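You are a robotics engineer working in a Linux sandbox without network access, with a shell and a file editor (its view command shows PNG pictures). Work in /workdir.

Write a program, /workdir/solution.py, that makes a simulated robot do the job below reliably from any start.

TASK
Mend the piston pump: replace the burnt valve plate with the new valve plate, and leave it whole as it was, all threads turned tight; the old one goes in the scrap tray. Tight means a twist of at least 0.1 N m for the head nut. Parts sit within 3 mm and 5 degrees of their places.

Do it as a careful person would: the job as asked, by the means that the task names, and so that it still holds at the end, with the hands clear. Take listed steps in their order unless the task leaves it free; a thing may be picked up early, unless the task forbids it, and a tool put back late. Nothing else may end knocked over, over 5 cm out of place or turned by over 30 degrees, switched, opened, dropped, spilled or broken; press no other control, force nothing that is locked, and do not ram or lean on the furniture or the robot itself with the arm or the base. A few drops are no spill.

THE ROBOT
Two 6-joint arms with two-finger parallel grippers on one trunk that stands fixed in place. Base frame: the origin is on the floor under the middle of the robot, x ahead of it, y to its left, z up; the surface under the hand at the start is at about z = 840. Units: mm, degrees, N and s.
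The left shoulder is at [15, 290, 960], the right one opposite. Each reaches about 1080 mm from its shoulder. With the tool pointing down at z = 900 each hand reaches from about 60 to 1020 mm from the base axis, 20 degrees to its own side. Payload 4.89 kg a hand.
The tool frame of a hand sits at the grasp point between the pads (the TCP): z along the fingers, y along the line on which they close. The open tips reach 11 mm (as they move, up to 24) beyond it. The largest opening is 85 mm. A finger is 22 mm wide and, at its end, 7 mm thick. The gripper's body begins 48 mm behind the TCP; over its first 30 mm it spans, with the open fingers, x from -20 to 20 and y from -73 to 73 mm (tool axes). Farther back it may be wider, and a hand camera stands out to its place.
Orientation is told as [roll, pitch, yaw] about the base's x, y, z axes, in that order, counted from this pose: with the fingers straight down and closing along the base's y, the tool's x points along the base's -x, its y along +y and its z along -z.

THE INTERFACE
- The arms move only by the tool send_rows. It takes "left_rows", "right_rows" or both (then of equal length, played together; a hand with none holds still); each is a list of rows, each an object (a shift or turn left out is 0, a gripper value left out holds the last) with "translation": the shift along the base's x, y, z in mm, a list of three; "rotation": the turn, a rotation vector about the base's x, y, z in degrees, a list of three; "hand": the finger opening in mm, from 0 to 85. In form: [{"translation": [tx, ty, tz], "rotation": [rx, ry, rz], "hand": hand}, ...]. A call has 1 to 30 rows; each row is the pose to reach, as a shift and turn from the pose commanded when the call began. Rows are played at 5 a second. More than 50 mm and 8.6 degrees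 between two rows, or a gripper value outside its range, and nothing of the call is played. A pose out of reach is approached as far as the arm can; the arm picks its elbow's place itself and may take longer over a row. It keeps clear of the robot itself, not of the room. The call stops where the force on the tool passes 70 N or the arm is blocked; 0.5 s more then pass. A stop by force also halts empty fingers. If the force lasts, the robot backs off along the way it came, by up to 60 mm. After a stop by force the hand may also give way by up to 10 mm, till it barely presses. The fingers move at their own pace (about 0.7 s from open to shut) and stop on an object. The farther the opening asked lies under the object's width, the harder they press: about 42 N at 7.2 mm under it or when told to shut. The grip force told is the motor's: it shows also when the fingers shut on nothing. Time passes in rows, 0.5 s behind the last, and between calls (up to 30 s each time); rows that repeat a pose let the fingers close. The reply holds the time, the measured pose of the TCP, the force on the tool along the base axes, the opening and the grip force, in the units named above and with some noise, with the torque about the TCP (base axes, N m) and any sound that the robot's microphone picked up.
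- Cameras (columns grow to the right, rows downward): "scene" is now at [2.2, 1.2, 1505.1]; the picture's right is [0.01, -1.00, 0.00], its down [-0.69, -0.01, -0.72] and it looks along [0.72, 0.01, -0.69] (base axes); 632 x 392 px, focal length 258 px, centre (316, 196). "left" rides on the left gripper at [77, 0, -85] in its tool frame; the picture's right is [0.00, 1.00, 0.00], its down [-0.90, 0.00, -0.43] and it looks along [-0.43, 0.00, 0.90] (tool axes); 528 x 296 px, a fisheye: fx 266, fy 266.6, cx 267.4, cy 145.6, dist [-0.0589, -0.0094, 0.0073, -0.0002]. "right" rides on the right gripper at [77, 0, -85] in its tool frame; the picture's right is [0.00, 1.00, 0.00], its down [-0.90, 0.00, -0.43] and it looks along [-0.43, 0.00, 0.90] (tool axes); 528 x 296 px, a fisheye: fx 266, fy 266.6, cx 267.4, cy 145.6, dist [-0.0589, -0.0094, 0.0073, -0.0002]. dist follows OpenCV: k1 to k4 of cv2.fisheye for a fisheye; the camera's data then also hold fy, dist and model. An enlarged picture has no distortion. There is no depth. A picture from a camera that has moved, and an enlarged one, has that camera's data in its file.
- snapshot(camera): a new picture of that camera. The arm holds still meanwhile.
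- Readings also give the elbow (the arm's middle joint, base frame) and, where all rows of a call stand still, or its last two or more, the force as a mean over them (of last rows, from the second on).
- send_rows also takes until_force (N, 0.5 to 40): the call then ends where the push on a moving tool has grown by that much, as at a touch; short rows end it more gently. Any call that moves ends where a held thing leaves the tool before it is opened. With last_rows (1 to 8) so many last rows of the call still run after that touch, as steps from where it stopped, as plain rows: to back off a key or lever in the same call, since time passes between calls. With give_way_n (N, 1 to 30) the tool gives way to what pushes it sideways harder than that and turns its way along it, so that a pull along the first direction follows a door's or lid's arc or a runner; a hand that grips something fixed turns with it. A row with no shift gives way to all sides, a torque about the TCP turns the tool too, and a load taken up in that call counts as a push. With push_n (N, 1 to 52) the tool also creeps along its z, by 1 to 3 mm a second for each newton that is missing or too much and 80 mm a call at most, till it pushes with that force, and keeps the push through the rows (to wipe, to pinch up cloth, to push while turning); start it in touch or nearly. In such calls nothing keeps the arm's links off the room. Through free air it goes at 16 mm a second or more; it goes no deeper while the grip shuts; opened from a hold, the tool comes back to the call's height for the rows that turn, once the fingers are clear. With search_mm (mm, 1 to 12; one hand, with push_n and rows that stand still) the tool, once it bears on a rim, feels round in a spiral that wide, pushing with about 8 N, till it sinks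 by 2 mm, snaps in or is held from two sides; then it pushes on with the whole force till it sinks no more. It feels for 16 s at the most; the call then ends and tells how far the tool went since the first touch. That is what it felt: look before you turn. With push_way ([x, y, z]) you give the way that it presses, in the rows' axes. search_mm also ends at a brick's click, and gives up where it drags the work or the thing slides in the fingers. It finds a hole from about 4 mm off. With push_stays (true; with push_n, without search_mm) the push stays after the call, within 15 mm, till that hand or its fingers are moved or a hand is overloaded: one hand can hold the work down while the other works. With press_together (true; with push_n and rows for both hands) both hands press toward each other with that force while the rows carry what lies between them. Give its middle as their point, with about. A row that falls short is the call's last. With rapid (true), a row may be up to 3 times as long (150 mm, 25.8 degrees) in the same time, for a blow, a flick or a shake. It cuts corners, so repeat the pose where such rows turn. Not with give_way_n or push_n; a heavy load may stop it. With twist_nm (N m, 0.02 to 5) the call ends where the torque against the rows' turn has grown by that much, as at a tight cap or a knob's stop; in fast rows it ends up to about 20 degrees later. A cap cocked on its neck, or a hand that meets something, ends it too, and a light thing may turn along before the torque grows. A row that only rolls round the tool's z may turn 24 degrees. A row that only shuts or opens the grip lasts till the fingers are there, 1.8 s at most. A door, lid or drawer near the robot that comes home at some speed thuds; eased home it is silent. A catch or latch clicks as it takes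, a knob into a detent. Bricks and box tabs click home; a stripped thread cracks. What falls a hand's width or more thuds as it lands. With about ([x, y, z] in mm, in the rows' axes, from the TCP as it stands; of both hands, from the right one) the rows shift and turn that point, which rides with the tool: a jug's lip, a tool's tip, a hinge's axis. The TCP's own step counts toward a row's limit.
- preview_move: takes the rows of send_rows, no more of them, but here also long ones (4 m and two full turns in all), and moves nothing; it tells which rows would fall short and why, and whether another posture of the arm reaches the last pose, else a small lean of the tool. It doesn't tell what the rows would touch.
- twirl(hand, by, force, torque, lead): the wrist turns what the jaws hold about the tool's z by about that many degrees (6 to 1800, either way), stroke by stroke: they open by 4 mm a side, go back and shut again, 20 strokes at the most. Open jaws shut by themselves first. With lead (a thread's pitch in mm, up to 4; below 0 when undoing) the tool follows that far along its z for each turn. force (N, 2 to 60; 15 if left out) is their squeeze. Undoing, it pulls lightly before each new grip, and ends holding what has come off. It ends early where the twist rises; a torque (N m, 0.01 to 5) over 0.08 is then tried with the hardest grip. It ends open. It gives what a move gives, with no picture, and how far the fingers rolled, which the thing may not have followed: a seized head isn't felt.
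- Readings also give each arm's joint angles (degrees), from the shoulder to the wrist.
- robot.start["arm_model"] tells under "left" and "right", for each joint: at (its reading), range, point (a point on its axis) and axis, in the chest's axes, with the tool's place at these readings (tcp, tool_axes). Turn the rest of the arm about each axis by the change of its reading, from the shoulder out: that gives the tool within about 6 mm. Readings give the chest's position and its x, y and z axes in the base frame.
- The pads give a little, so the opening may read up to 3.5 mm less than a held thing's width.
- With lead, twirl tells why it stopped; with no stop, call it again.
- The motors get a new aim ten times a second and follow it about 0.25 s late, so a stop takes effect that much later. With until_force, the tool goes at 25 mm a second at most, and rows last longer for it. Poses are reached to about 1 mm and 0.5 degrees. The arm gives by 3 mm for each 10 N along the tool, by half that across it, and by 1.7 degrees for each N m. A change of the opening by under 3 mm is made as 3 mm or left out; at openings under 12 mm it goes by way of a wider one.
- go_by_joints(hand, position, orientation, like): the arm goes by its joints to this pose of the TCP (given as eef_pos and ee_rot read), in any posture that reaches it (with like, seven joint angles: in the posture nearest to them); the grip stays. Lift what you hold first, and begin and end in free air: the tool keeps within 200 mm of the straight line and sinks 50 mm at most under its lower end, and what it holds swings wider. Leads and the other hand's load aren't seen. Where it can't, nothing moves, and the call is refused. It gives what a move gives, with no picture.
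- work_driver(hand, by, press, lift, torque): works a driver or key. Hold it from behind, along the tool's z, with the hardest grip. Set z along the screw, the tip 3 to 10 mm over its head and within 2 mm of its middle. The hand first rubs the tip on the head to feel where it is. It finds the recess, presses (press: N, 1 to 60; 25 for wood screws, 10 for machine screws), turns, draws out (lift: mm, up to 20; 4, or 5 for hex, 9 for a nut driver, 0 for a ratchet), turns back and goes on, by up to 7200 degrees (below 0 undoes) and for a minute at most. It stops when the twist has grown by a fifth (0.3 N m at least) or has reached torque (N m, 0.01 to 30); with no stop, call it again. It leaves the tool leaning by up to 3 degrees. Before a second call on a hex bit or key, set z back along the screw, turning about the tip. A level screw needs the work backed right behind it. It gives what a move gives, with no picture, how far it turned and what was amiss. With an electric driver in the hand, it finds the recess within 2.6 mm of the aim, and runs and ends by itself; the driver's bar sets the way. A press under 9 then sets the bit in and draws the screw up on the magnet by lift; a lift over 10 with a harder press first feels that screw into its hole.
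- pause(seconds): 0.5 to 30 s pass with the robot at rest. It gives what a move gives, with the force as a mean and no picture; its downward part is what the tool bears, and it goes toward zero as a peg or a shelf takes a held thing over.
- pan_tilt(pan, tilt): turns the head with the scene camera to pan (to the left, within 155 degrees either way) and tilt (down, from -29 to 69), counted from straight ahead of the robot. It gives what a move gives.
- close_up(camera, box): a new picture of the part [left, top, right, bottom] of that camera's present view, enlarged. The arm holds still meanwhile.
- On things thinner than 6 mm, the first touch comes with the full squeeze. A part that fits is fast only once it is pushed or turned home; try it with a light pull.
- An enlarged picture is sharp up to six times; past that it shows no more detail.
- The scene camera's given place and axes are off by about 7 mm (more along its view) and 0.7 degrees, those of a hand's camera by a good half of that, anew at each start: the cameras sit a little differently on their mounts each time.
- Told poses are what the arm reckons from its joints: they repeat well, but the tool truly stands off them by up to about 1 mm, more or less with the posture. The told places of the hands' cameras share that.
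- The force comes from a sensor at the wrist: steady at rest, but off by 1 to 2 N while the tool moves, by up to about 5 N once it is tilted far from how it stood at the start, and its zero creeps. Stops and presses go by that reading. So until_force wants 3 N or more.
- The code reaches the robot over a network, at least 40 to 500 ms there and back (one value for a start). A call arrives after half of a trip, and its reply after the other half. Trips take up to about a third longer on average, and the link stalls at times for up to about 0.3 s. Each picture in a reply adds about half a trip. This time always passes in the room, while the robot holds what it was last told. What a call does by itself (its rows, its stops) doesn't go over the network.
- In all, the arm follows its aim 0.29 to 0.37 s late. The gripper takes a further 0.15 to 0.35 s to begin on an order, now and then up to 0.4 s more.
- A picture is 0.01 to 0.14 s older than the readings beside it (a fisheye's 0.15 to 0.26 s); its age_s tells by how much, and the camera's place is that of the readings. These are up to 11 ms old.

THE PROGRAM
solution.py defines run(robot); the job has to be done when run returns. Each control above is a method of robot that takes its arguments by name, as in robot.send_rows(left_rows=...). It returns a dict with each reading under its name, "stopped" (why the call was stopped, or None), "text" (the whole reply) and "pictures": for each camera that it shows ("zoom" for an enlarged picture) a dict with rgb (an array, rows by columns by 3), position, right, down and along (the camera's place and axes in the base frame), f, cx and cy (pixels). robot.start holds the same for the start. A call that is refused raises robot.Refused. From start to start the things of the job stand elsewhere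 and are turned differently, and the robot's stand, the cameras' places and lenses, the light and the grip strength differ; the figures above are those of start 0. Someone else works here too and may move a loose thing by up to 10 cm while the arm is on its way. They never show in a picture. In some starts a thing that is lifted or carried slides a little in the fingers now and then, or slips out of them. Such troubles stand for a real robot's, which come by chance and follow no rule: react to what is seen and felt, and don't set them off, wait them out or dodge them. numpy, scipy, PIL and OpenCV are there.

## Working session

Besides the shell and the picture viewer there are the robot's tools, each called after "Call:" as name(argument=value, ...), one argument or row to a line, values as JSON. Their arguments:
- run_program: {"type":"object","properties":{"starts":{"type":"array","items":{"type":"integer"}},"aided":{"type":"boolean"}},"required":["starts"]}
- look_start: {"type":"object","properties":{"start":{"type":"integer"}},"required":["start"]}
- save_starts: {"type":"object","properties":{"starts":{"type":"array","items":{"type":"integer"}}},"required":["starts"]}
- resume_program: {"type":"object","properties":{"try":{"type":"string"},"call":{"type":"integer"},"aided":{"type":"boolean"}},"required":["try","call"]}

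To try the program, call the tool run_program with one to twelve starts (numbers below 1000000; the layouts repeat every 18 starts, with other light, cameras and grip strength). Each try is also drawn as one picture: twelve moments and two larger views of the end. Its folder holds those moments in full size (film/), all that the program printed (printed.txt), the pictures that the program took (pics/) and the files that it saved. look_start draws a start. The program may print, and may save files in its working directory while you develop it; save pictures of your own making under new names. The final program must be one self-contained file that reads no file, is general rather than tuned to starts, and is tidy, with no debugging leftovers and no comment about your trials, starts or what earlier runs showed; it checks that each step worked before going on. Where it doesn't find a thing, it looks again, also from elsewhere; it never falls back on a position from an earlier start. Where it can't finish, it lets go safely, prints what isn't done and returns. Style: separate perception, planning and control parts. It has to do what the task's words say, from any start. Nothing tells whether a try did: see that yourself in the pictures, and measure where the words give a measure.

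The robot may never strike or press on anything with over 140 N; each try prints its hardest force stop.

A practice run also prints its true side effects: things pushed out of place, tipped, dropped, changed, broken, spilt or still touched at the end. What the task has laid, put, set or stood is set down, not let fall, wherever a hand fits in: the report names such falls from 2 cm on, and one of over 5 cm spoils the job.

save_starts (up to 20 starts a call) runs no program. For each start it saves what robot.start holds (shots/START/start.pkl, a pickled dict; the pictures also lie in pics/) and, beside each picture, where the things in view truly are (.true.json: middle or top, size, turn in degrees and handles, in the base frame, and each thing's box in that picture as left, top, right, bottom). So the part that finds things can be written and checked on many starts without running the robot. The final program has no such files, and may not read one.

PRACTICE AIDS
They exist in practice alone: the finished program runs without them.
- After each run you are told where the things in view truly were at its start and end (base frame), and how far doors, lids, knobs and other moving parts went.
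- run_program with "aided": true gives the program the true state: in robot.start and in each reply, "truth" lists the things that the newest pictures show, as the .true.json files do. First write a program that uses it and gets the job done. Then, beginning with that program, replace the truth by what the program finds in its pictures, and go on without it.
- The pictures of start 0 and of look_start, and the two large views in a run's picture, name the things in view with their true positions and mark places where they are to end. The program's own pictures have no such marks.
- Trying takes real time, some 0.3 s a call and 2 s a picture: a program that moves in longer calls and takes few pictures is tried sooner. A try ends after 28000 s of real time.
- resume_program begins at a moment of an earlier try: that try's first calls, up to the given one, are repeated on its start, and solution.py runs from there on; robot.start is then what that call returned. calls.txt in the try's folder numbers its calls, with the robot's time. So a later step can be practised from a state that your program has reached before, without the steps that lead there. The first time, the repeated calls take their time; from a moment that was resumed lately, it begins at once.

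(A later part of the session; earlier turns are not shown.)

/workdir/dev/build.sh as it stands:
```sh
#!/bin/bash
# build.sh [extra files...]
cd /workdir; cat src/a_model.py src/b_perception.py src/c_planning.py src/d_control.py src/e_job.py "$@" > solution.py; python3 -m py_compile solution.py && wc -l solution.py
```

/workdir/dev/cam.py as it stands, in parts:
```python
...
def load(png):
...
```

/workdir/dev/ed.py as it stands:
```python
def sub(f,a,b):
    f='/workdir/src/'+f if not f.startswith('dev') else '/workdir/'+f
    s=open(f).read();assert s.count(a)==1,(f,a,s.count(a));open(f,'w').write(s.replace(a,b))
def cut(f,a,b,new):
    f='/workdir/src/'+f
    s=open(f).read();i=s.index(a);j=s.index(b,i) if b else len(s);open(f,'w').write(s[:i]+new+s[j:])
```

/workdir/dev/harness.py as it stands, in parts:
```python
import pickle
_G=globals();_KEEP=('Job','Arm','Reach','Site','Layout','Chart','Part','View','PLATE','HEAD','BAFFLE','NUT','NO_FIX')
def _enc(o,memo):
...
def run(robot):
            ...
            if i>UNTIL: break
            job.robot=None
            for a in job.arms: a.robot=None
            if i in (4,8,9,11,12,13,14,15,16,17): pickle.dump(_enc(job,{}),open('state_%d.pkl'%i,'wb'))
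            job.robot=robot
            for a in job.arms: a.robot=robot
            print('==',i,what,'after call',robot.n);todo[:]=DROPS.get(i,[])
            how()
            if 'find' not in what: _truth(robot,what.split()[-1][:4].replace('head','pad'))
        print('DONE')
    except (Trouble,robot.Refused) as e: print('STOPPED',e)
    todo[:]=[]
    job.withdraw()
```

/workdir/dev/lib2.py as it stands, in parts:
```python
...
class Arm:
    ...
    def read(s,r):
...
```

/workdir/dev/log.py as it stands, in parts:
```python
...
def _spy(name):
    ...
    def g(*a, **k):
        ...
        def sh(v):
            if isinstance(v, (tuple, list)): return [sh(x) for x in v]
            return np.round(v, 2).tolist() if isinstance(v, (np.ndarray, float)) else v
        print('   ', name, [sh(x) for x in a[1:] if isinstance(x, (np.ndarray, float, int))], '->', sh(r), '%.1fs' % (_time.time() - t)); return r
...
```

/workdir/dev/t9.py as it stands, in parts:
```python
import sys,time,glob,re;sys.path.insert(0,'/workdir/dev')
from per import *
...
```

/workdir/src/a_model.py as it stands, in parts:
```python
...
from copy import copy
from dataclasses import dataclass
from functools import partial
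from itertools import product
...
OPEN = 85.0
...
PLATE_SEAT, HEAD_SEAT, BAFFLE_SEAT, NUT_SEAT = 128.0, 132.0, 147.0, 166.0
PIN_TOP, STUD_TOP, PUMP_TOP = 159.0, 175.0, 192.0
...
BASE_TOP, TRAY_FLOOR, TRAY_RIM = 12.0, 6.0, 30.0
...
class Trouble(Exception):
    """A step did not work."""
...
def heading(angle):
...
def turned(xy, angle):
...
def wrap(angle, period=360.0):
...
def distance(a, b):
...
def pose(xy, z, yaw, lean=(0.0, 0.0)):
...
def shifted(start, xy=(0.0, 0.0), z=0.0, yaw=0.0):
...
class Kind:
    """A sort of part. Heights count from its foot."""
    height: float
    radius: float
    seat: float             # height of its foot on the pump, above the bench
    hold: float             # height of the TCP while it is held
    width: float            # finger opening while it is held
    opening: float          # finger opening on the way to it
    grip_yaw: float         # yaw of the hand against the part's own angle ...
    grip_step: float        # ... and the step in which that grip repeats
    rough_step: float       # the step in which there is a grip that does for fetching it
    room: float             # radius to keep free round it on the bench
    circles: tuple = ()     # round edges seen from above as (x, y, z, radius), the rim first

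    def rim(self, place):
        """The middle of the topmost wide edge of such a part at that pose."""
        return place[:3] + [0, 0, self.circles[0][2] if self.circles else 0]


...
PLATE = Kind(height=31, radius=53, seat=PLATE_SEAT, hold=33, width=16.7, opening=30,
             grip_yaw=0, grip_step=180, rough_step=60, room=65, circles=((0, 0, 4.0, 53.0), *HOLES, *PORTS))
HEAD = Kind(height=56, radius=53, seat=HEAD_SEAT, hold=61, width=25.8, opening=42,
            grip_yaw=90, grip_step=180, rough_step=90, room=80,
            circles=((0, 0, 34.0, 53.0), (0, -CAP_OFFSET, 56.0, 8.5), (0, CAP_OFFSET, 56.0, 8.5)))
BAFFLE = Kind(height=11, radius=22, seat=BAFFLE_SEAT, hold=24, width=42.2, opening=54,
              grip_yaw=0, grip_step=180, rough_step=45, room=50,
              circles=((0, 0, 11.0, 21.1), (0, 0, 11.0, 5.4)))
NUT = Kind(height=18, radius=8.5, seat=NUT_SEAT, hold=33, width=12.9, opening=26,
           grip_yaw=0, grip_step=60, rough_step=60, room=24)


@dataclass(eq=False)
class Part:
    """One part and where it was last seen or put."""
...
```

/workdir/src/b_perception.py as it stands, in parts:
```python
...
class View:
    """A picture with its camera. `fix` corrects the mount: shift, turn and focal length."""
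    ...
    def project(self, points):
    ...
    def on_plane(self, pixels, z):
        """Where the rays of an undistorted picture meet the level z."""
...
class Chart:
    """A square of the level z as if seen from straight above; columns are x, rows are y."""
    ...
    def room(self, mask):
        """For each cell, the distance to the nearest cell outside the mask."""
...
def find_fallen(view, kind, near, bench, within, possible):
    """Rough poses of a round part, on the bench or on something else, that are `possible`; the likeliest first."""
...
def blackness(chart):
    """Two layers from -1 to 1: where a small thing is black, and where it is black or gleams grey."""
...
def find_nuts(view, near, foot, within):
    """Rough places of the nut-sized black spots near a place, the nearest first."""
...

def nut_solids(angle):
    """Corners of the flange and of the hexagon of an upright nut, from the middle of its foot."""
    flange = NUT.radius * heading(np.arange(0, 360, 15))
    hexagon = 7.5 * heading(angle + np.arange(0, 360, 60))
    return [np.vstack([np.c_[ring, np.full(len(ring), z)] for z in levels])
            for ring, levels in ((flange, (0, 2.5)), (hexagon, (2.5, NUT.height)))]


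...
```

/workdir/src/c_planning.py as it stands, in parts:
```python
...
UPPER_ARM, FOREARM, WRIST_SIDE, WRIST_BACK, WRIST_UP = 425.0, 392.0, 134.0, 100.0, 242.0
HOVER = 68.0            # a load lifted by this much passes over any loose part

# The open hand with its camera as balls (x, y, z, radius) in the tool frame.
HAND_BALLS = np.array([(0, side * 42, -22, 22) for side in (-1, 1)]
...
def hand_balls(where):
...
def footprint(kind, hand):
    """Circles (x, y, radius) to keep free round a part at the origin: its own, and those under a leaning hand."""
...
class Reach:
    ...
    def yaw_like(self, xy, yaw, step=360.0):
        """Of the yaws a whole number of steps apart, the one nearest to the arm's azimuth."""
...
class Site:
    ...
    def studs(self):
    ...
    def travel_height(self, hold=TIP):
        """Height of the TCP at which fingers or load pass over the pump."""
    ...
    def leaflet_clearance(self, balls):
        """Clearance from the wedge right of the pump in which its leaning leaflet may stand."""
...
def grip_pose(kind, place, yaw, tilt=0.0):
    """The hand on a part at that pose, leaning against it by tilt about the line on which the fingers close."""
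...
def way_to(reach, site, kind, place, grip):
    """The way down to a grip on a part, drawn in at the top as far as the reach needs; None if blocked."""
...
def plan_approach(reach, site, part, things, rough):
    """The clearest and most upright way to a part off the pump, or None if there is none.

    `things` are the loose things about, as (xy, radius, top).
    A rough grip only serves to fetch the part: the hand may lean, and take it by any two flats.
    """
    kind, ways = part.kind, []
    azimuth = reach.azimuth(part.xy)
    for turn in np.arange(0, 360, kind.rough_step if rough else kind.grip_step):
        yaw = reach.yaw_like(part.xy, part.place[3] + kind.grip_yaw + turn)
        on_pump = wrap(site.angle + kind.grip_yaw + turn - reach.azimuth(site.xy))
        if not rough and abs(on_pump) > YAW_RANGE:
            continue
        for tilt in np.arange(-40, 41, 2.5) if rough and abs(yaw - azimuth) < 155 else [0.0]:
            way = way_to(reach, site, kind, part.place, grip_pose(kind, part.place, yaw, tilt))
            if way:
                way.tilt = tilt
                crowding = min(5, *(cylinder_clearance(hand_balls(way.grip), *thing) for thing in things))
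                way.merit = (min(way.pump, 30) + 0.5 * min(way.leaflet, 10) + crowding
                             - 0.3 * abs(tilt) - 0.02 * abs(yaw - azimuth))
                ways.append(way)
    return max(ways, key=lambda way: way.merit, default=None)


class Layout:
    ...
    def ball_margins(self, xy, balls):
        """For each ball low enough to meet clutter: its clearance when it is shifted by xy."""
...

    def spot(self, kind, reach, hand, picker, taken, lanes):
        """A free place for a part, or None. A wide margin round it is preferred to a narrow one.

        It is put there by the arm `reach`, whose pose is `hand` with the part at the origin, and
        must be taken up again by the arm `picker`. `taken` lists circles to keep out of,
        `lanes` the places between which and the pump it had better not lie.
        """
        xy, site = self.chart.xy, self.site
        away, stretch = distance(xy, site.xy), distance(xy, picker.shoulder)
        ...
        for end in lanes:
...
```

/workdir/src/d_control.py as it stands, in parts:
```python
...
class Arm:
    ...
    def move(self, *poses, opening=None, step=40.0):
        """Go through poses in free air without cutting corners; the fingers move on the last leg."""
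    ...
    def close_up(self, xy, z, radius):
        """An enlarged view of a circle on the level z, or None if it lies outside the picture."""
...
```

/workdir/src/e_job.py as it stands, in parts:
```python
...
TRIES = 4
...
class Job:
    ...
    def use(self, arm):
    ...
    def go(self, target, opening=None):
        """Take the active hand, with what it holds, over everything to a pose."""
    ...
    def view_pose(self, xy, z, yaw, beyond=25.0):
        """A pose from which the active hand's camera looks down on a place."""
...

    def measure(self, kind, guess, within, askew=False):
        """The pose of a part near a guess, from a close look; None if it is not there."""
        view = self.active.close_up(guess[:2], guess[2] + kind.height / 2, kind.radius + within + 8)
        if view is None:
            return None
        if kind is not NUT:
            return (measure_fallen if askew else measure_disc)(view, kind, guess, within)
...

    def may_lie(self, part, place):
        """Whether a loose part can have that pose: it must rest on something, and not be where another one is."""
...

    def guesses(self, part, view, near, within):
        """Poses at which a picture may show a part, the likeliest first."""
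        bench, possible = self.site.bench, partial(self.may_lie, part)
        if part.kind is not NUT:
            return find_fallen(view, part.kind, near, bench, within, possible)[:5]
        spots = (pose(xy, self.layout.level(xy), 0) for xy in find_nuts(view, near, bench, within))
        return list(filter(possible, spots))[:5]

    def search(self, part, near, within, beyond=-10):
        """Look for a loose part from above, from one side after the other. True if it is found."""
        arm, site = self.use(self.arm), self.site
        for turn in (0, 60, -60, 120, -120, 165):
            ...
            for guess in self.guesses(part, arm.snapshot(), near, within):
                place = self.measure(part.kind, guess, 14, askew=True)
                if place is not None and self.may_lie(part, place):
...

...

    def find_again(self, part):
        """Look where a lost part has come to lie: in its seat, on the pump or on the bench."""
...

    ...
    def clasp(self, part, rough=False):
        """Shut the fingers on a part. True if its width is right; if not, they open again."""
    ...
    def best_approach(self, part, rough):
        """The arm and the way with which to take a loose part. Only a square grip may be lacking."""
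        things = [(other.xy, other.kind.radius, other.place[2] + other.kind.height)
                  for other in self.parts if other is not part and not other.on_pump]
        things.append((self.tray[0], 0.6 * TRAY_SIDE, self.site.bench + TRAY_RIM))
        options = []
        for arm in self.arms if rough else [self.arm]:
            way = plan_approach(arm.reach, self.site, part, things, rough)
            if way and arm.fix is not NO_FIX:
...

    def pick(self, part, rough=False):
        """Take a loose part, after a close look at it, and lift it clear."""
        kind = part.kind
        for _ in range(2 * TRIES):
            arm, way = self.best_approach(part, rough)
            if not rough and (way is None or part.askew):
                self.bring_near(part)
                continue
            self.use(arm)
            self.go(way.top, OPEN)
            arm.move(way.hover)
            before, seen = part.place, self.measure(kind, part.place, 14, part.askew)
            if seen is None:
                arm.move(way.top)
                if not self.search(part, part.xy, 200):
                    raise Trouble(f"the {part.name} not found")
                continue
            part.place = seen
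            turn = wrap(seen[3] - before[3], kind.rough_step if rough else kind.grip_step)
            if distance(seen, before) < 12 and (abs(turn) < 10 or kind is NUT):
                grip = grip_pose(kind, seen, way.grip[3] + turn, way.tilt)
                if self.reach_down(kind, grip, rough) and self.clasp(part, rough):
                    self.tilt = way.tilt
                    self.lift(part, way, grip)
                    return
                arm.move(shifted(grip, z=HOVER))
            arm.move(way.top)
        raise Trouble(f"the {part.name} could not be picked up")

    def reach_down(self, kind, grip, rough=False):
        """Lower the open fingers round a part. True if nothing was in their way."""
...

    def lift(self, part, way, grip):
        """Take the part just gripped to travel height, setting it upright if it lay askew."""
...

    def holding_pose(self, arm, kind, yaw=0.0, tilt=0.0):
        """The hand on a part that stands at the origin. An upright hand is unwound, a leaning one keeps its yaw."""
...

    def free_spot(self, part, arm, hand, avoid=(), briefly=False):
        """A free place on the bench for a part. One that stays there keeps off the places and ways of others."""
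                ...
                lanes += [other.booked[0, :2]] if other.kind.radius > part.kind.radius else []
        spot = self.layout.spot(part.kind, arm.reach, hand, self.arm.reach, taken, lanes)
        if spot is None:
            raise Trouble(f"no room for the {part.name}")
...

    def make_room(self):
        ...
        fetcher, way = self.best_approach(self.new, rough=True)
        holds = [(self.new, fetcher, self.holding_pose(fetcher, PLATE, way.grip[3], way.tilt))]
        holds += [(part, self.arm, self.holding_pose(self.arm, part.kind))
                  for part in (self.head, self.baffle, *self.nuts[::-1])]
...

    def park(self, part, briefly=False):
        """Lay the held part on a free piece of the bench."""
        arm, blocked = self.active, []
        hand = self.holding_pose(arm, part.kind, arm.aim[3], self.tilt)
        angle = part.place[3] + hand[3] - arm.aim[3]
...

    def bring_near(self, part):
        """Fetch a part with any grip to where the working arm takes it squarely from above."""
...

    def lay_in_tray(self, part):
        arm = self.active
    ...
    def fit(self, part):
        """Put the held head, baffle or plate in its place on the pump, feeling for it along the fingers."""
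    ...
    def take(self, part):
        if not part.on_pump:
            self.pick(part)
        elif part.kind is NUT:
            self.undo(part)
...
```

View /tmp/m.png

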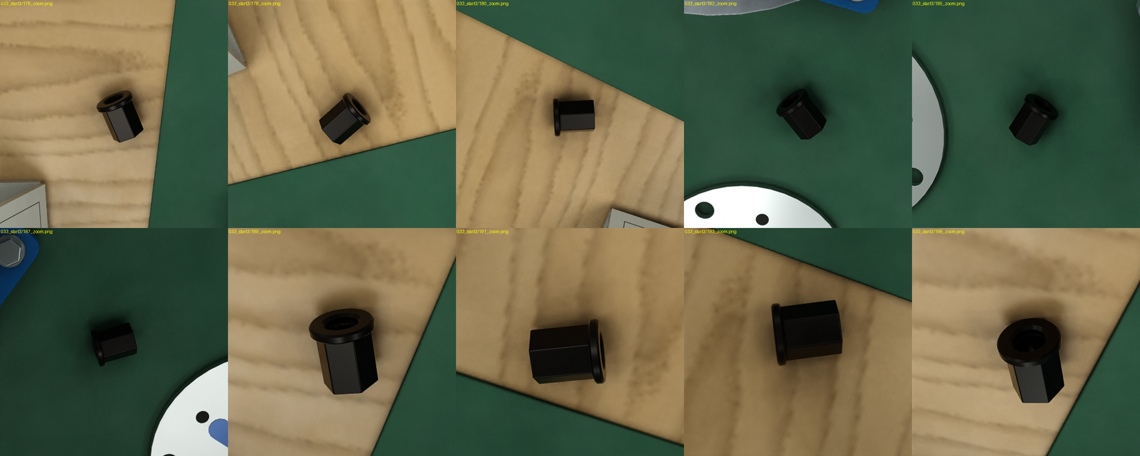

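```bash
cd /workdir && python3 - <<'E'
import sys; sys.path.insert(0,'/workdir/dev')
from ed import *
sub('a_model.py','from dataclasses import dataclass\n','from dataclasses import dataclass, replace\n')
sub('a_model.py','''    circles: tuple = ()     # round edges seen from above as (x, y, z, radius), the rim first
''','''    circles: tuple = ()     # round edges seen from above as (x, y, z, radius), the rim first
    tipped: float = 0.0     # how far it has fallen over toward its own angle
''')
sub('a_model.py','''           grip_yaw=0, grip_step=60, rough_step=60, room=24)
''','''           grip_yaw=0, grip_step=60, rough_step=60, room=24)
LYING_NUT = replace(NUT, tipped=94, hold=27.3, width=14.3, opening=32, grip_step=360, rough_step=180, room=70)
UPTURNED_NUT = replace(LYING_NUT, tipped=180, hold=31, grip_step=60, rough_step=60)
NUTS = NUT, LYING_NUT, UPTURNED_NUT
''')
cut('b_perception.py','def nut_solids',None,'''def nut_solids(kind, angle):
    """Corners of a nut's flange and hexagon, from the point of the surface under its middle."""
    flange, hexagon = NUT.radius * heading(np.arange(0, 360, 15)), 7.5 * heading(np.arange(0, 360, 60))
    turn = Rotation.from_euler("yz", [kind.tipped, angle], degrees=True)
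    solids = [turn.apply(np.vstack([np.c_[ring, np.full(len(ring), z - NUT.height / 2)] for z in levels]))
              for ring, levels in ((flange, (0, 2.5)), (hexagon, (2.5, NUT.height)))]
    return [corners - [0, 0, np.vstack(solids)[:, 2].min()] for corners in solids]


def measure_nut(view, near, level):
    """Posture and pose of a nut from its outline, or None."""
    chart = Chart(view, near, 26, level + NUT.height / 2, 0.2)
    black = blackness(chart)[1]

    def outline(kind, place):
        drawn = np.zeros(black.shape, np.uint8)
        for corners in nut_solids(kind, place[2]):
            xy = view.on_plane(view.project(corners + [*place[:2], level]), level + NUT.height / 2)
            cells = np.round(16 * (xy - chart.xy[0, 0]) / chart.cell).astype(np.int32)
            cv2.fillConvexPoly(drawn, cv2.convexHull(cells), 255, cv2.LINE_AA, 4)
        return drawn / 255

    def refine(kind, angle):
        start = np.r_[near, angle]
        simplex = start + np.vstack([np.zeros(3), np.diag([1.5, 1.5, kind.grip_step / 12 + 7])])
        result = minimize(lambda place: -(outline(kind, place) * black).sum(), start, method="Nelder-Mead",
                          options={"initial_simplex": simplex, "xatol": 0.05, "fatol": 5})
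        return result.fun, kind, result.x

    fits = [refine(kind, angle) for kind in NUTS for angle in np.linspace(0, kind.grip_step, 5)[1:]]
    _, kind, place = min(fits, key=lambda fit: fit[0])
    inside = outline(kind, place) > 0.5
    dark = (black > 0) & (chart.room(~inside) < 4)
    return (kind, pose(place, level, place[2])) if (inside & dark).sum() > 0.8 * (inside | dark).sum() else None


def measure_part(view, kind, guess, within, askew):
    """Posture and pose of any part near a guess, in an enlarged picture, or None."""
    if kind in NUTS:
        spots = find_nuts(view, guess[:2], guess[2], within)
        return next(filter(None, (measure_nut(view, xy, guess[2]) for xy in spots)), None)
    place = (measure_fallen if askew else measure_disc)(view, kind, guess, within)
    return None if place is None else (kind, place)
''')
E
cat src/a_model.py src/b_perception.py > dev/per.py
cat > dev/t10.py <<'E'
import sys,time,glob,re;sys.path.insert(0,'/workdir/dev')
import per
from per import *
from cam import load
np.set_printoptions(suppress=True,precision=1,linewidth=200)
def fixof(run):
    l=[x for x in open(run+'/printed.txt') if x.startswith('    calibrate [97')][1]
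    return np.array(eval(l.split('->')[1].rsplit(' ',1)[0])[0])
_min=per.minimize;log=[]
def mz(*a,**k):
    r=_min(*a,**k);log.append(-r.fun);return r
per.minimize=mz
def one(f,fix,z,within=14):
    v=View(load(f),fix);c=v.on_plane(np.array([[264.,264]]),z+9)[0];log.clear();t=time.time()
    r=measure_part(v,NUT,pose(c,z,0),within,False)
    sc=np.array(log[-12:]).reshape(-1,4).max(1) if log else None
    print(f[14:],r and (r[0].tipped,r[1][:4]),sc if sc is None else 100*sc/sc.max(),'%.1fs'%(time.time()-t))
if __name__=='__main__':
  fix=fixof('/workdir/runs/027_start3')
  for i,f in enumerate(sorted(glob.glob('/workdir/runs/033_start3/pics/*zoom.png'))): one(f,fix,842.6 if 3<=i<6 else 840.6)
  for run,ns,z in (('023_start1',(56,60,64,72,80,88,155),841),('023_start1',(138,142),839),('021_start8',(225,270,313,352),840),('021_start2',(213,257,298,341),840),('019_start1',(216,262,306,348),839)):
    run='/workdir/runs/'+run;fix=fixof(run)
    for n in ns: one(run+'/pics/%03d_zoom.png'%n,fix,z)
E
python3 dev/t10.py
```

```text
033_start3/pics/176_zoom.png (94, array([ 623.2, -227.4,  840.6,   28.4])) [ 83.9 100.   82.2] 0.2s
033_start3/pics/178_zoom.png (94, array([ 624.8, -229. ,  840.6,  386.7])) [ 75.  100.   76.7] 0.2s
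033_start3/pics/180_zoom.png (94, array([ 623.7, -224.6,  840.6,  388.7])) [ 80.2 100.   83.1] 0.2s
033_start3/pics/182_zoom.png (94, array([844.3, -45.7, 842.6, 411.5])) [ 88.5 100.   89.4] 0.2s
033_start3/pics/185_zoom.png (94, array([846. , -46.9, 842.6,  50. ])) [ 84.5 100.   83.6] 0.2s
033_start3/pics/187_zoom.png (94, array([844.9, -43.7, 842.6, 412.6])) [ 90.6 100.   93.4] 0.2s
033_start3/pics/189_zoom.png (94, array([ 624.8, -227.3,  840.6,   29. ])) [ 90.2 100.   82.6] 0.2s
033_start3/pics/191_zoom.png (94, array([ 625.5, -228.2,  840.6,   26.2])) [ 69.3 100.   75.1] 0.2s
033_start3/pics/193_zoom.png (94, array([ 625.9, -227.8,  840.6,  387.2])) [ 80.5 100.   86.2] 0.2s
033_start3/pics/196_zoom.png (94, array([ 624.7, -227.5,  840.6,  388.7])) [ 92.2 100.   84. ] 0.2s
023_start1/pics/056_zoom.png (0.0, array([503.1, -89.4, 841. ,  34.4])) [100.   82.4  88.7] 0.2s
023_start1/pics/060_zoom.png (0.0, array([501.1, -87.4, 841. ,  21.4])) [100.   64.6  93.9] 0.2s
023_start1/pics/064_zoom.png (0.0, array([502.9, -89.2, 841. ,  36.1])) [100.   83.3  88.8] 0.2s
023_start1/pics/072_zoom.png (0.0, array([503.1, -89.8, 841. ,  96.9])) [100.   84.3  88.5] 0.2s
023_start1/pics/080_zoom.png (0.0, array([503.2, -89.4, 841. ,  37.1])) [100.   84.6  88.4] 0.2s
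023_start1/pics/088_zoom.png (0.0, array([502.9, -89.1, 841. ,  37. ])) [100.   83.5  88.9] 0.2s
023_start1/pics/155_zoom.png (0.0, array([502.6, -88.8, 841. ,  35.8])) [100.   81.2  87. ] 0.2s
023_start1/pics/138_zoom.png (0.0, array([ 381.8, -196.5,  839. ,   20.9])) [100.   62.   92.4] 0.2s
023_start1/pics/142_zoom.png (0.0, array([ 384. , -198.3,  839. ,   37.4])) [100.   83.1  88.3] 0.2s
021_start8/pics/225_zoom.png (0.0, array([ 424.6, -269.8,  840. ,   15. ])) [100.   81.3  88.3] 0.2s
021_start8/pics/270_zoom.png (0.0, array([ 434.5, -340.1,  840. ,   74.8])) [100.   81.1  88.7] 0.2s
021_start8/pics/313_zoom.png (0.0, array([ 373.4, -310.4,  840. ,   74.6])) [100.   80.9  88.9] 0.2s
021_start8/pics/352_zoom.png (0.0, array([ 400.1, -394.6,  840. ,   15.2])) [100.   81.3  88.6] 0.2s
021_start2/pics/213_zoom.png (0.0, array([ 615.4, -150. ,  840. ,   37.1])) [100.   82.4  87.1] 0.2s
021_start2/pics/257_zoom.png (0.0, array([ 449.8, -275.4,  840. ,   37.2])) [100.   82.5  87.6] 0.2s
021_start2/pics/298_zoom.png (0.0, array([ 390.4, -295.8,  840. ,   37.9])) [100.   82.   87.1] 0.2s
021_start2/pics/341_zoom.png (0.0, array([ 434.6, -339.5,  840. ,   37.2])) [100.   81.2  87.4] 0.2s
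019_start1/pics/216_zoom.png (0.0, array([ 455.6, -255.9,  839. ,   37.7])) [100.   82.7  88.4] 0.2s
019_start1/pics/262_zoom.png (0.0, array([ 395.7, -280.9,  839. ,   37.1])) [100.   83.7  86.9] 0.2s
019_start1/pics/306_zoom.png (0.0, array([ 445.8, -320.4,  839. ,   37.9])) [100.   83.   86.8] 0.2s
019_start1/pics/348_zoom.png (0.0, array([ 335.3, -270.6,  839. ,   37.6])) [100.   83.9  86.9] 0.2s
```

```bash
cd /workdir && python3 - <<'E'
import sys; sys.path.insert(0,'/workdir/dev')
from ed import *
sub('a_model.py','width=14.3','width=14.2')
sub('c_planning.py','''HOVER = 68.0            # a load lifted by this much passes over any loose part
''','''HOVER = 68.0            # a load lifted by this much passes over any loose part
TIPPED_TILT, RIGHTING_TILT = -40.0, 32.0        # lean of the hand as it takes a tipped nut and as it stands it up
''')
sub('c_planning.py','''        for tilt in np.arange(-40, 41, 2.5) if rough and abs(yaw - azimuth) < 155 else [0.0]:
''','''        square = TIPPED_TILT if kind.tipped and not rough else 0.0
        for tilt in np.arange(-40, 41, 2.5) if rough and abs(yaw - azimuth) < 155 else [square]:
''')
cut('c_planning.py','    def spot(self',None,'''    def spot(self, kind, put, take, taken, lanes):
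        """A free place for a part, or None. A wide margin round it is preferred to a narrow one.

        `put` and `take` tell how it is laid there and taken up again, each as an arm's reach
        and the hand's pose with the part at the origin. `taken` lists circles to keep out of,
        `lanes` the places between which and the pump it had better not lie.
        """
        xy, site = self.chart.xy, self.site
        away, stretch = distance(xy, site.xy), distance(xy, take[0].shoulder)
        margins = [self.room - kind.room + 10, self.headroom - 65, away - 135, 900 - stretch,
                   np.maximum(self.on_mat, self.off_mat - 10) - kind.radius - 5]
        for _, hand in (put, take):
            margins += self.ball_margins(xy, hand_balls(shifted(hand, z=site.bench)))
            margins += [distance(xy + own[:2], other) - own[2] - other[2] + 10
                        for own, other in product(footprint(kind, hand), taken)]
        margin = np.min(margins, 0)
        cost = away + 20 * np.maximum(25 - margin, 0) + 3 * np.maximum(stretch - 800, 0)
        cost += 400 * ((self.on_mat > 0) != (kind is BAFFLE))     # brass shows best on the mat, steel on wood
        for end in lanes:
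            cost += 250 * (np.min([distance(xy, on) for on in np.linspace(site.xy, end, 12)], 0) < 70)
        for place in xy[margin > 5][np.argsort(cost[margin > 5])]:
            farther = place + 10 * heading(take[0].azimuth(place))
            ways = [way_to(reach, site, kind, pose(at, site.bench, 0), shifted(hand, at, site.bench))
                    for (reach, hand), at in ((put, place), (take, farther))]
            load = np.linspace(*([*end, site.travel_height(0), 25] for end in (site.xy, place)), 12)
            if all(way and way.pump > 25 for way in ways) and site.leaflet_clearance(load) > 0:
                return place.copy()
        return None


''')
cut('e_job.py','    def measure(self','    def may_lie','''    def measure(self, kind, guess, within, askew=False):
        """Posture and pose of a part near a guess, from a close look; None if it is not there."""
        view = self.active.close_up(guess[:2], guess[2] + kind.height / 2, kind.radius + within + 8)
        return view and measure_part(view, kind, guess, within, askew)

''')
cut('e_job.py','    def guesses(self','    def search(self','''    def guesses(self, part, view, near, within):
        """Poses at which a picture may show a part, the likeliest first."""
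        bench, possible = self.site.bench, partial(self.may_lie, part)
        if part.kind not in NUTS:
            return find_fallen(view, part.kind, near, bench, within, possible)[:5]
        on_head = find_nuts(view, self.site.xy, bench + NUT_SEAT, HEAD.radius)
        spots = [pose(xy, bench + NUT_SEAT, 0) for xy in on_head]
        spots += [pose(xy, self.layout.level(xy), 0) for xy in find_nuts(view, near, bench, within)]
        return list(filter(possible, spots))[:6]

''')
cut('e_job.py','                place = self.measure(part.kind, guess, 14','    def find_again','''                found = self.measure(part.kind, guess, 14, askew=True)
                if found and self.may_lie(part, found[1]):
                    part.kind, place = found
                    level = self.layout.level(place[:2])
                    part.askew = bool(part.kind.tipped) or np.hypot(*place[4:]) > 3.5 or abs(place[2] - level) > 5
                    part.place, part.on_pump = place if part.askew else pose(place, level, place[3]), False
                    return True
        return False

    def is_seated(self, part):
        """Look whether a part sits in its place on the pump. A nut may be at either end of its thread."""
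        seat, azimuth = self.seat(part), self.active.reach.azimuth(part.home)
        for turn in (0, 70):
            where = self.view_pose(part.home, self.site.travel_height(), azimuth + turn, beyond=10)
            if where is not None:
                self.go(where, OPEN)
                found = self.measure(part.kind, shifted(seat, z=3.5 * (part.kind in NUTS)), 6)
                if found and not found[0].tipped and distance(found[1], seat) < 4:
                    return True
        return False

''')
sub('e_job.py','''        things.append((self.tray[0], 0.6 * TRAY_SIDE, self.site.bench + TRAY_RIM))
''','''        things += [(xy, NUT.radius, site.bench + NUT_SEAT + NUT.height) for xy in site.studs()]
        things += [(site.xy, 22, site.bench + PUMP_TOP), (self.tray[0], 0.6 * TRAY_SIDE, site.bench + TRAY_RIM)]
''')
sub('e_job.py','''Only a square grip may be lacking."""
''','''Only a square grip may be lacking."""
        site = self.site
''')
sub('e_job.py','way = plan_approach(arm.reach, self.site, part, things, rough)','way = plan_approach(arm.reach, site, part, things, rough)')
cut('e_job.py','    def pick(self','    def reach_down','''    def pick(self, part, rough=False):
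        """Take a loose part, after a close look at it, and lift it clear."""
        for _ in range(2 * TRIES):
            arm, way = self.best_approach(part, rough)
            if not rough and (way is None or part.askew):
                self.bring_near(part)
                continue
            self.use(arm)
            self.go(way.top, OPEN)
            arm.move(way.hover)
            kind, before = part.kind, part.place
            found = self.measure(kind, before, 14, part.askew)
            if not found:
                arm.move(way.top)
                if not self.search(part, part.xy, 200):
                    raise Trouble(f"the {part.name} not found")
                continue
            part.kind, part.place = found
            turn = wrap(part.place[3] - before[3], kind.rough_step if rough else kind.grip_step)
            if part.kind is kind and distance(part.place, before) < 12 and (abs(turn) < 10 or kind is NUT):
                grip = grip_pose(kind, part.place, way.grip[3] + turn, way.tilt)
                if self.reach_down(kind, grip, rough) and self.clasp(part, rough):
                    self.tilt = way.tilt
                    self.lift(part, way, grip)
                    return
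                arm.move(shifted(grip, z=HOVER))
            arm.move(way.top)
        raise Trouble(f"the {part.name} could not be picked up")

''')
cut('e_job.py','    def holding_pose','    def free_spot','''    def square_hold(self, arm, kind):
        """The unwound hand on a part that stands at the origin. A tipped nut is held aslant, from the side."""
        azimuth = arm.reach.azimuth(self.site.xy)
        return grip_pose(kind, np.zeros(6), *((azimuth + 90, TIPPED_TILT) if kind.tipped else (azimuth, 0)))

    def laying_hold(self, arm, part, yaw, tilt):
        """The same for a hand that has taken the part at that yaw and tilt, as it lays it down."""
        square = self.square_hold(arm, part.kind)
        if part.kind.tipped:
            yaw = arm.reach.yaw_like(self.site.xy, yaw + square[3] - part.place[3])
        return grip_pose(part.kind, np.zeros(6), yaw, tilt) if tilt or part.kind.tipped else square

''')
sub('e_job.py','''        spot = self.layout.spot(part.kind, arm.reach, hand, self.arm.reach, taken, lanes)
''','''        take = self.arm.reach, self.square_hold(self.arm, part.kind)
        spot = self.layout.spot(part.kind, (arm.reach, hand), take, taken, lanes)
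''')
sub('e_job.py','self.holding_pose(fetcher, PLATE, way.grip[3], way.tilt)','self.laying_hold(fetcher, self.new, way.grip[3], way.tilt)')
sub('e_job.py','self.holding_pose(self.arm, part.kind))','self.square_hold(self.arm, part.kind))')
s=open('/workdir/src/e_job.py').read()
s=s.replace('self.holding_pose(arm, part.kind, arm.aim[3], self.tilt)','self.laying_hold(arm, part, arm.aim[3], self.tilt)')
open('/workdir/src/e_job.py','w').write(s)
sub('e_job.py','''    def lay_in_tray(self''','''    def pick_upright(self, part):
        """Take a loose part squarely. A nut that has tipped over is first stood up by a turn of the hand."""
        for _ in range(TRIES):
            self.pick(part)
            if not part.kind.tipped:
                return
            self.tilt = RIGHTING_TILT
            self.park(part, briefly=True)
            part.kind = NUT
        raise Trouble(f"the {part.name} does not stand up")

    def lay_in_tray(self''')
sub('e_job.py','''        if not part.on_pump:
            self.pick(part)
''','''        if not part.on_pump:
            self.pick_upright(part)
''')
s=open('/workdir/dev/log.py').read()
s=s.replace("return np.round(v, 2).tolist() if isinstance(v, (np.ndarray, float)) else v","return np.round(v, 2).tolist() if isinstance(v, (np.ndarray, float)) else 'K%d' % v.tipped if isinstance(v, Kind) else v")
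open('/workdir/dev/log.py','w').write(s)
s=open('/workdir/dev/harness.py').read()
s=s.replace("'NUT','NO_FIX'","'NUT','LYING_NUT','UPTURNED_NUT','NO_FIX'")
open('/workdir/dev/harness.py','w').write(s)
E
cat dev/t6.py
```

```text
import sys,glob,pickle,json;sys.path.insert(0,'dev')
from cam import load
from PIL import Image
exec(''.join(open(f'src/{n}.py').read() for n in ('a_model','b_perception','c_planning')))
st=pickle.load(open('shots/0/start.pkl','rb'))
R={s:Reach(s,st) for s in ('left','right')}
ims=[]
for s in range(18):
    p=load(f'shots/{s}/pics/000_scene.png');v=View(p)
    T={t['name']:t for f in glob.glob(f'shots/{s}/pics/*.true.json') for t in json.load(open(f))['things']}
    C=np.array(T['pad head']['centre'][:2],float);a=T['pad head']['yaw']-180
    pl=T.get('valve plate',{'centre':[*(C+[200,20])],'yaw':10})
    seen=find_pump(v);tr=find_tray(v,seen,300);site=Site(C,a,840);tray=(tr[0]+C-seen,tr[1])
    L=Layout(v,seen,site,tray);arm=R['left' if C[1]>-50 else 'right']
    new=Part('',PLATE,pose(pl['centre'],842,pl['yaw']))
    ws=[(w.merit+4*(R[n] is arm),n,w) for n in R for w in [plan_approach(R[n],site,new,[(tray[0],90,870)],True)] if w];_,n,w=max(ws,key=lambda x:x[0])
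    tilt=w.tilt
    lanes=[];taken=[(*tray[0],75),(*new.xy,65)];im=L.chart.rgb.astype(np.uint8).copy();out=[]
    for k in (PLATE,HEAD,BAFFLE,NUT,NUT,NUT,NUT):
        hand=pose((0,0),k.hold,arm.azimuth(C));r=arm
        if k is PLATE: r=R[n];hand=grip_pose(k,np.zeros(6),w.grip[3],tilt)
        xy=L.spot(k,r,hand,arm,taken,[x for x,rr in lanes if rr>k.radius])
        if xy is None: out.append(None);continue
        taken+=list(footprint(k,hand)+[*xy,0]);lanes.append((xy,k.radius));out.append((*turned(xy-C,-a).round().astype(int).tolist(),int(L.level(xy)-840)));P=pose(xy,840,0);rd=L.low_road(r,k,P,way_to(r,site,k,P,shifted(hand,xy,840)));out[-1]+=(int(distance(rd[0],rd[-2])),)
        cv2.circle(im,tuple(((xy-L.chart.xy[0,0])/5).astype(int).tolist()),int(k.radius/5),(255,0,255),1)
    cv2.polylines(im,[((L.mat[:,0]-L.chart.xy[0,0])/5).astype(np.int32)],True,(255,255,0))
    print(s,n[0],round(w.grip[3]),round(tilt),round(w.pump),round(w.leaflet),out);ims.append(cv2.resize(im[::-1][70:220,10:170],None,fx=2,fy=2))
Image.fromarray(np.vstack([np.hstack(ims[i:i+6]) for i in (0,6,12)])).save('pics/a.png')
```

```bash
cd /workdir && python3 - <<'E'
s=open('dev/t6.py').read()
s=s.replace("xy=L.spot(k,r,hand,arm,taken,","xy=L.spot(k,(r,hand),(arm,pose((0,0),k.hold,arm.azimuth(C))),taken,")
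s=s.replace("    cv2.polylines","""    tk=[(*tray[0],75),(*new.xy,68)]+[(*x,rr+15) for x,rr in lanes[1:-1]];az=arm.azimuth(C);sq=grip_pose(LYING_NUT,np.zeros(6),az+90,-40)
    ex=[L.spot(LYING_NUT,(arm,grip_pose(LYING_NUT,np.zeros(6),az+y,t)),(arm,sq),tk,[]) for y,t in ((90,0),(-90,0),(90,32),(-90,35))]
    out=[o and o[:2] for o in out]+['|']+[None if e is None else tuple(turned(e-C,-a).round().astype(int).tolist()) for e in ex]
    cv2.polylines""")
open('dev/t6.py','w').write(s)
E
python3 dev/t6.py | tr -d ' '
```

```text
0r7620329[(-195,-195),(-355,-185),(-160,-60),(-240,-290),(-305,-295),(-270,-350),(-370,-305),'|',(-190,-205),(-190,-205),(-205,-185),(-195,-200)]
1l-42531136[(-185,-195),(-345,-160),(-150,-55),(-270,-255),(-330,-280),(-395,-270),(-375,-330),'|',(-195,-200),(-195,-200),None,(-475,-440)]
2r581524-1[(-195,-200),(-355,-170),(-160,-60),(-270,-275),(-330,-295),(-395,-285),(-110,-150),'|',(-195,-215),(-195,-215),(-190,-210),None]
3l-282534123[(-130,-195),(-275,-265),(-165,-60),(-305,-150),(-365,-175),(-390,-235),(-310,-380),'|',(-135,-220),(-135,-220),(-135,-220),None]
4l-441842138[(-145,-200),(-305,-180),(-215,-45),(-225,-270),(-285,-300),(-350,-290),(-425,-180),'|',(-140,-195),(-140,-195),(-145,-180),(-110,-160)]
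5r158-102253[(-205,-195),(-365,-180),(-165,-60),(-240,-295),(-305,-285),(-280,-345),(-365,-305),'|',(-185,-210),(-185,-210),(-205,-190),(-205,-200)]
6l-712250161[(-225,-200),(-385,-185),(-175,-60),(-240,-305),(-300,-275),(-295,-340),(-355,-310),'|',(-210,-200),(-210,-200),None,(-210,-215)]
7l-301539131[(-160,-195),(-320,-175),(-145,-55),(-240,-265),(-295,-300),(-360,-290),(-315,-360),'|',(-160,-205),(-160,-205),(-155,-225),(-165,-215)]
8l-63232200[(-250,-195),(-410,-180),(-185,-55),(-240,-300),(-305,-285),(-285,-345),(-370,-295),'|',(-270,-160),(-270,-160),None,(-265,-160)]
9l-212239133[(-165,-195),(-290,-295),(-155,-55),(-340,-170),(-385,-215),(-410,-275),(-320,-410),'|',(-165,-215),(-165,-215),(-175,-195),(-195,-190)]
10l-501533106[(-150,-190),(-310,-170),(-220,-40),(-230,-260),(-295,-290),(-360,-280),(-430,-160),'|',(-480,-275),(-480,-275),(-455,-255),(-485,-285)]
11l-44403298[(-245,-260),(-405,-340),(-180,-60),(-280,-135),(-390,-220),(-405,-160),(-290,-350),'|',(-265,-275),(-265,-275),(-255,-260),(-265,-275)]
12l-6240119166[(-240,-295),(-385,-365),(-200,-60),(-375,-175),(-250,-140),(-370,-240),(-360,-485),'|',(-240,-300),(-240,-300),(-240,-300),(-260,-300)]
13l1410169138[(-209,-202),(191,92),(-177,-71),(-293,-159),(-290,134),(-311,-219),(-131,-145),'|',None,None,None,None]
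14l-41833131[(-205,-200),(-365,-165),(-170,-60),(-290,-260),(-350,-285),(-240,-300),(-415,-275),'|',(-215,-205),(-215,-205),None,(-445,-375)]
15r76152926[(-190,-195),(-350,-180),(-160,-60),(-250,-280),(-310,-300),(-270,-350),(-370,-320),'|',(-180,-210),(-180,-210),None,(-195,-200)]
16l-572067163[(-125,-200),(-285,-195),(-210,-60),(-240,-305),(-305,-315),(-405,-185),(-365,-285),'|',(-125,-195),(-125,-195),(-130,-200),(-115,-225)]
17l-381861140[(-240,-220),(-395,-175),(-170,-60),(-325,-280),(-275,-320),(-345,-340),(-380,-285),'|',(-245,-200),(-245,-200),None,None]
```

```bash
cd /workdir && sed -i 's/for x,rr in lanes\[1:-1\]/for x,rr in lanes[3:6]/; s/out=\[o and o\[:2\] for o in out\]+/out=/' dev/t6.py && python3 dev/t6.py | tr -d ' '
```

```text
0r7620329['|',(-180,-150),(-180,-150),(-210,-150),(-185,-165)]
1l-42531136['|',(-205,-150),(-205,-150),(-200,-185),(-205,-165)]
2r581524-1['|',(-205,-155),(-205,-155),(-280,-120),(-205,-165)]
3l-282534123['|',(-130,-150),(-130,-150),(-150,-150),(-130,-170)]
4l-441842138['|',(-140,-155),(-120,-155),(-165,-155),(-130,-170)]
5r158-102253['|',(-190,-150),(-190,-150),(-200,-140),(-185,-165)]
6l-712250161['|',(-280,-150),(-280,-150),(-230,-145),(-205,-140)]
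7l-301539131['|',(-165,-150),(-165,-150),(-180,-150),(-160,-170)]
8l-63232200['|',(-295,-160),(-295,-160),(-420,-285),(-420,-285)]
9l-212239133['|',(-160,-150),(-145,-150),(-180,-165),(-150,-170)]
10l-501533106['|',(-205,-145),(-205,-145),(-280,-115),(-270,-155)]
11l-44403298['|',(-265,-275),(-265,-275),(-255,-260),(-265,-275)]
12l-6240119166['|',(-240,-300),(-130,-140),(-240,-300),(-270,-335)]
13l1410169138['|',None,(187,53),None,None]
14l-41833131['|',(-230,-155),(-230,-155),(-365,-175),(-230,-170)]
15r76152926['|',(-180,-150),(-180,-150),(-190,-140),(-180,-170)]
16l-572067163['|',(-120,-155),(-120,-155),(-145,-155),(-125,-170)]
17l-381861140['|',(-235,-185),(-235,-185),(-215,-150),(-230,-175)]
```

View /workdir/pics/a.png

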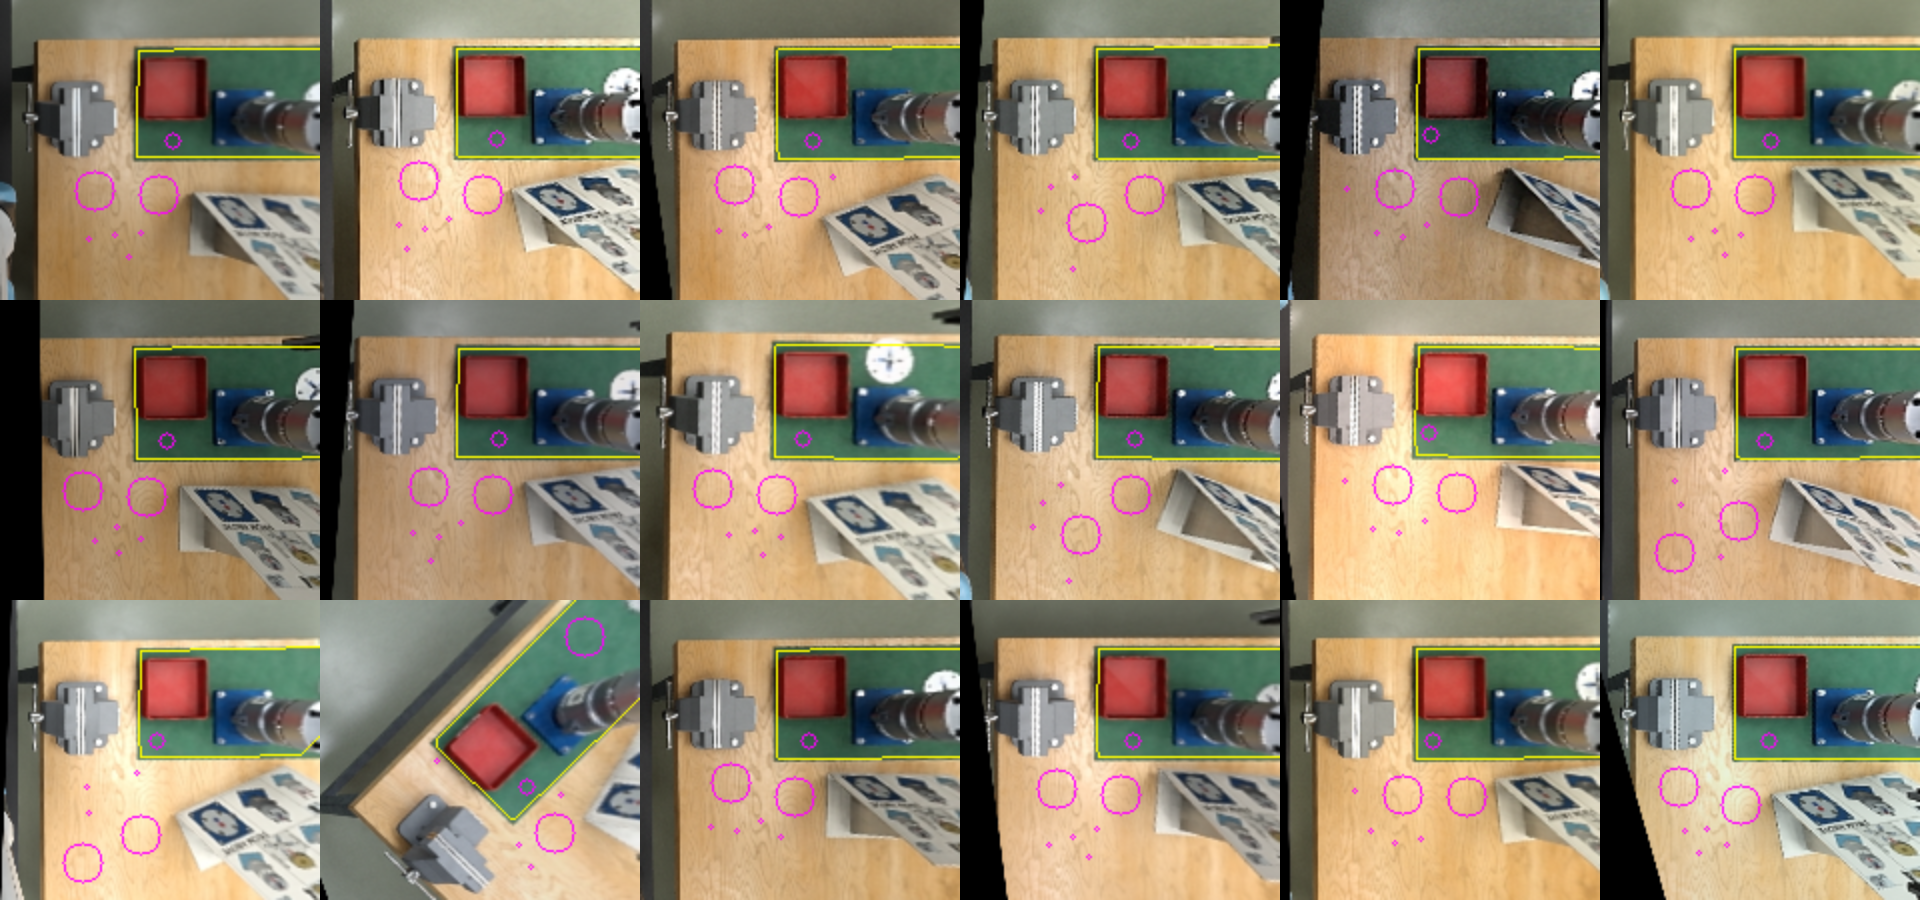

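```bash
cd /workdir && cat > dev/cfg.py <<'E'
UNTIL=7
DROPS={4:[lambda d,h,p:d>56],
 5:[lambda d,h,p:h>190 and d<36],
 6:[lambda d,h,p:h>190 and d<30],
 7:[lambda d,h,p:d>50]}
FROM=('/workdir/runs/027_start3',4)
E
dev/build.sh dev/log.py dev/harness.py dev/cfg.py
cat > dev/brief.sh <<'E'
#!/bin/bash
# brief.sh run : the gist of a logged run
grep -E "^==|DROP|^Look|^Try|STOPPED|^Stopped|DONE|mended|^      T|fallen|measure_nut|While|left the tool|limit|heard|Error" /workdir/runs/$1/printed.txt | grep -v "> None" | cut -c1-${2:-130} | head -${3:-70}
E
sed -i "s/what.split()\[-1\]\[:4\].replace('head','pad')/what.split()[-1][:4].replace('head','pad')/" dev/harness.py
```

```text
1587 solution.py
```

Call:
resume_program(
  try="027_start3",
  call=27,
  aided=true,
)

```text
start 3: the program ran to its end; ended at 202 s after 47 calls; force stops 0; side effects: none; picture: runs/034_start3/film.png
truly, at the start (base frame, mm): valve plate middle [941.0, -49.0, 857.0], turned 92.0 degrees; pad head middle [725.0, -100.0, 1000.0], turned 180.0 degrees; head nut middle [697.0, -134.0, 1015.0], turned 180.0 degrees; head nut middle [753.0, -134.0, 1015.0], turned 180.0 degrees; head nut middle [759.0, -72.0, 1015.0], turned 180.0 degrees; head nut middle [691.0, -72.0, 1015.0], turned 180.0 degrees; burnt valve plate middle [725.0, -100.0, 983.0], turned 180.0 degrees; scrap top [542.0, -25.0, 846.0], turned 180.0 degrees; vice jaw middle [260.0, -90.0, 910.0], slid to 0.0 (shut 0.0, open 80.0); scrap tray middle [542.0, -25.0, 856.0], turned 180.0 degrees; vice screw bar middle [185.0, -90.0, 886.0], turned to 0.0 degrees (shut 0.0, open 200.0)
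truly, at the end (base frame, mm): valve plate middle [941.0, -49.0, 857.0], turned 92.0 degrees; pad head middle [725.0, -100.0, 1000.0], turned 180.0 degrees; head nut middle [697.0, -134.0, 1015.0], turned 180.0 degrees; head nut middle [753.0, -134.0, 1015.0], turned 180.0 degrees; head nut middle [687.0, -145.0, 861.0], turned -128.0 degrees; head nut middle [691.0, -72.0, 1015.0], turned 180.0 degrees; burnt valve plate middle [725.0, -100.0, 983.0], turned 180.0 degrees; scrap top [542.0, -25.0, 846.0], turned 180.0 degrees
truly, parts that move: vice jaw slides from 0 (shut) to 80 (open) mm: 0 at the start, 0 to 0 on the way, 0 at the end; vice screw bar turns from 0 (shut) to 200 (open) degrees: 0 at the start, 0 to 0 on the way, 0 at the end
.32, -139.52], [661.48, 32.53]] 0.1s
34 close_up close_up<measure<search {'camera': 'right', 'box': [159, 60, 239, 140]} real 152
    find_nuts [[691.32, -139.52], 852.6, 14] -> [[691.55, -143.3]] 0.0s
    measure_nut [[691.55, -143.3], 852.6] -> None 0.2s
35 close_up close_up<measure<search {'camera': 'right', 'box': [120, 152, 200, 232]} real 153
    find_nuts [[661.48, 32.53], 842.6, 14] -> [] 0.0s
36 179.2 r move<travel<go 30 [634.5, -201.6, 1097.7] [0.0, 0.1, -103.2] F [-0.4, -0.3, 0.1] Tz -0.02 w 85.1 0   real 158
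37 181.1 r move<travel<go 4 [631.1, -184.4, 1097.5] [0.0, 0.0, -111.0] F [0.1, -0.4, -0.5] Tz -0.02 w 85.1 0   real 160
38 snapshot snapshot<search<find_again {'camera': 'right'} real 161
    find_nuts [[724.84, -99.17], 1006.6, 53] -> [[752.46, -132.16], [695.53, -132.92]] 0.0s
    find_nuts [[627.9, -193.8], 840.6, 300] -> [[685.84, -142.39], [832.43, -142.84], [854.83, -146.39]] 0.1s
39 close_up close_up<measure<search {'camera': 'right', 'box': [253, 3, 333, 83]} real 162
    find_nuts [[685.84, -142.39], 852.6, 14] -> [[684.94, -141.9]] 0.0s
    measure_nut [[684.94, -141.9], 852.6] -> None 0.2s
40 close_up close_up<measure<search {'camera': 'right', 'box': [353, 0, 433, 80]} real 163
    find_nuts [[832.43, -142.84], 842.6, 14] -> [] 0.0s
41 close_up close_up<measure<search {'camera': 'right', 'box': [367, 0, 447, 80]} real 164
    find_nuts [[854.83, -146.39], 842.6, 14] -> [[854.3, -147.11]] 0.0s
    measure_nut [[854.3, -147.11], 842.6] -> None 0.2s
42 191.1 r move<travel<go 30 [631.4, -184.5, 1097.4] [-0.2, 0.2, 126.5] F [-0.2, 0.3, 0.2] Tz -0.01 w 85.1 0   real 170
43 193.8 r move<travel<go 9 [637.9, -195.0, 1097.4] [-0.1, 0.2, 174.1] F [-0.1, 0.0, -0.4] Tz -0.02 w 85.1 0   real 172
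44 snapshot snapshot<search<find_again {'camera': 'right'} real 173
    find_nuts [[724.84, -99.17], 1006.6, 53] -> [[695.38, -132.15], [690.61, -70.2]] 0.0s
    find_nuts [[627.9, -193.8], 840.6, 300] -> [[688.7, -141.3], [622.39, -68.1]] 0.1s
45 close_up close_up<measure<search {'camera': 'right', 'box': [176, 16, 256, 96]} real 174
    find_nuts [[688.7, -141.3], 852.6, 14] -> [[689.16, -143.82]] 0.0s
    measure_nut [[689.16, -143.82], 852.6] -> None 0.2s
46 close_up close_up<measure<search {'camera': 'right', 'box': [133, 71, 213, 151]} real 175
    find_nuts [[622.39, -68.1], 842.6, 14] -> [] 0.0s
STOPPED the head nut not found
47 201.9 r move<travel<rest 25 [359.7, -479.3, 1290.0] [0.1, -0.2, -37.3] F [0.0, 0.9, 0.4] Tz 0.0 w 85.1 0   real 180
```

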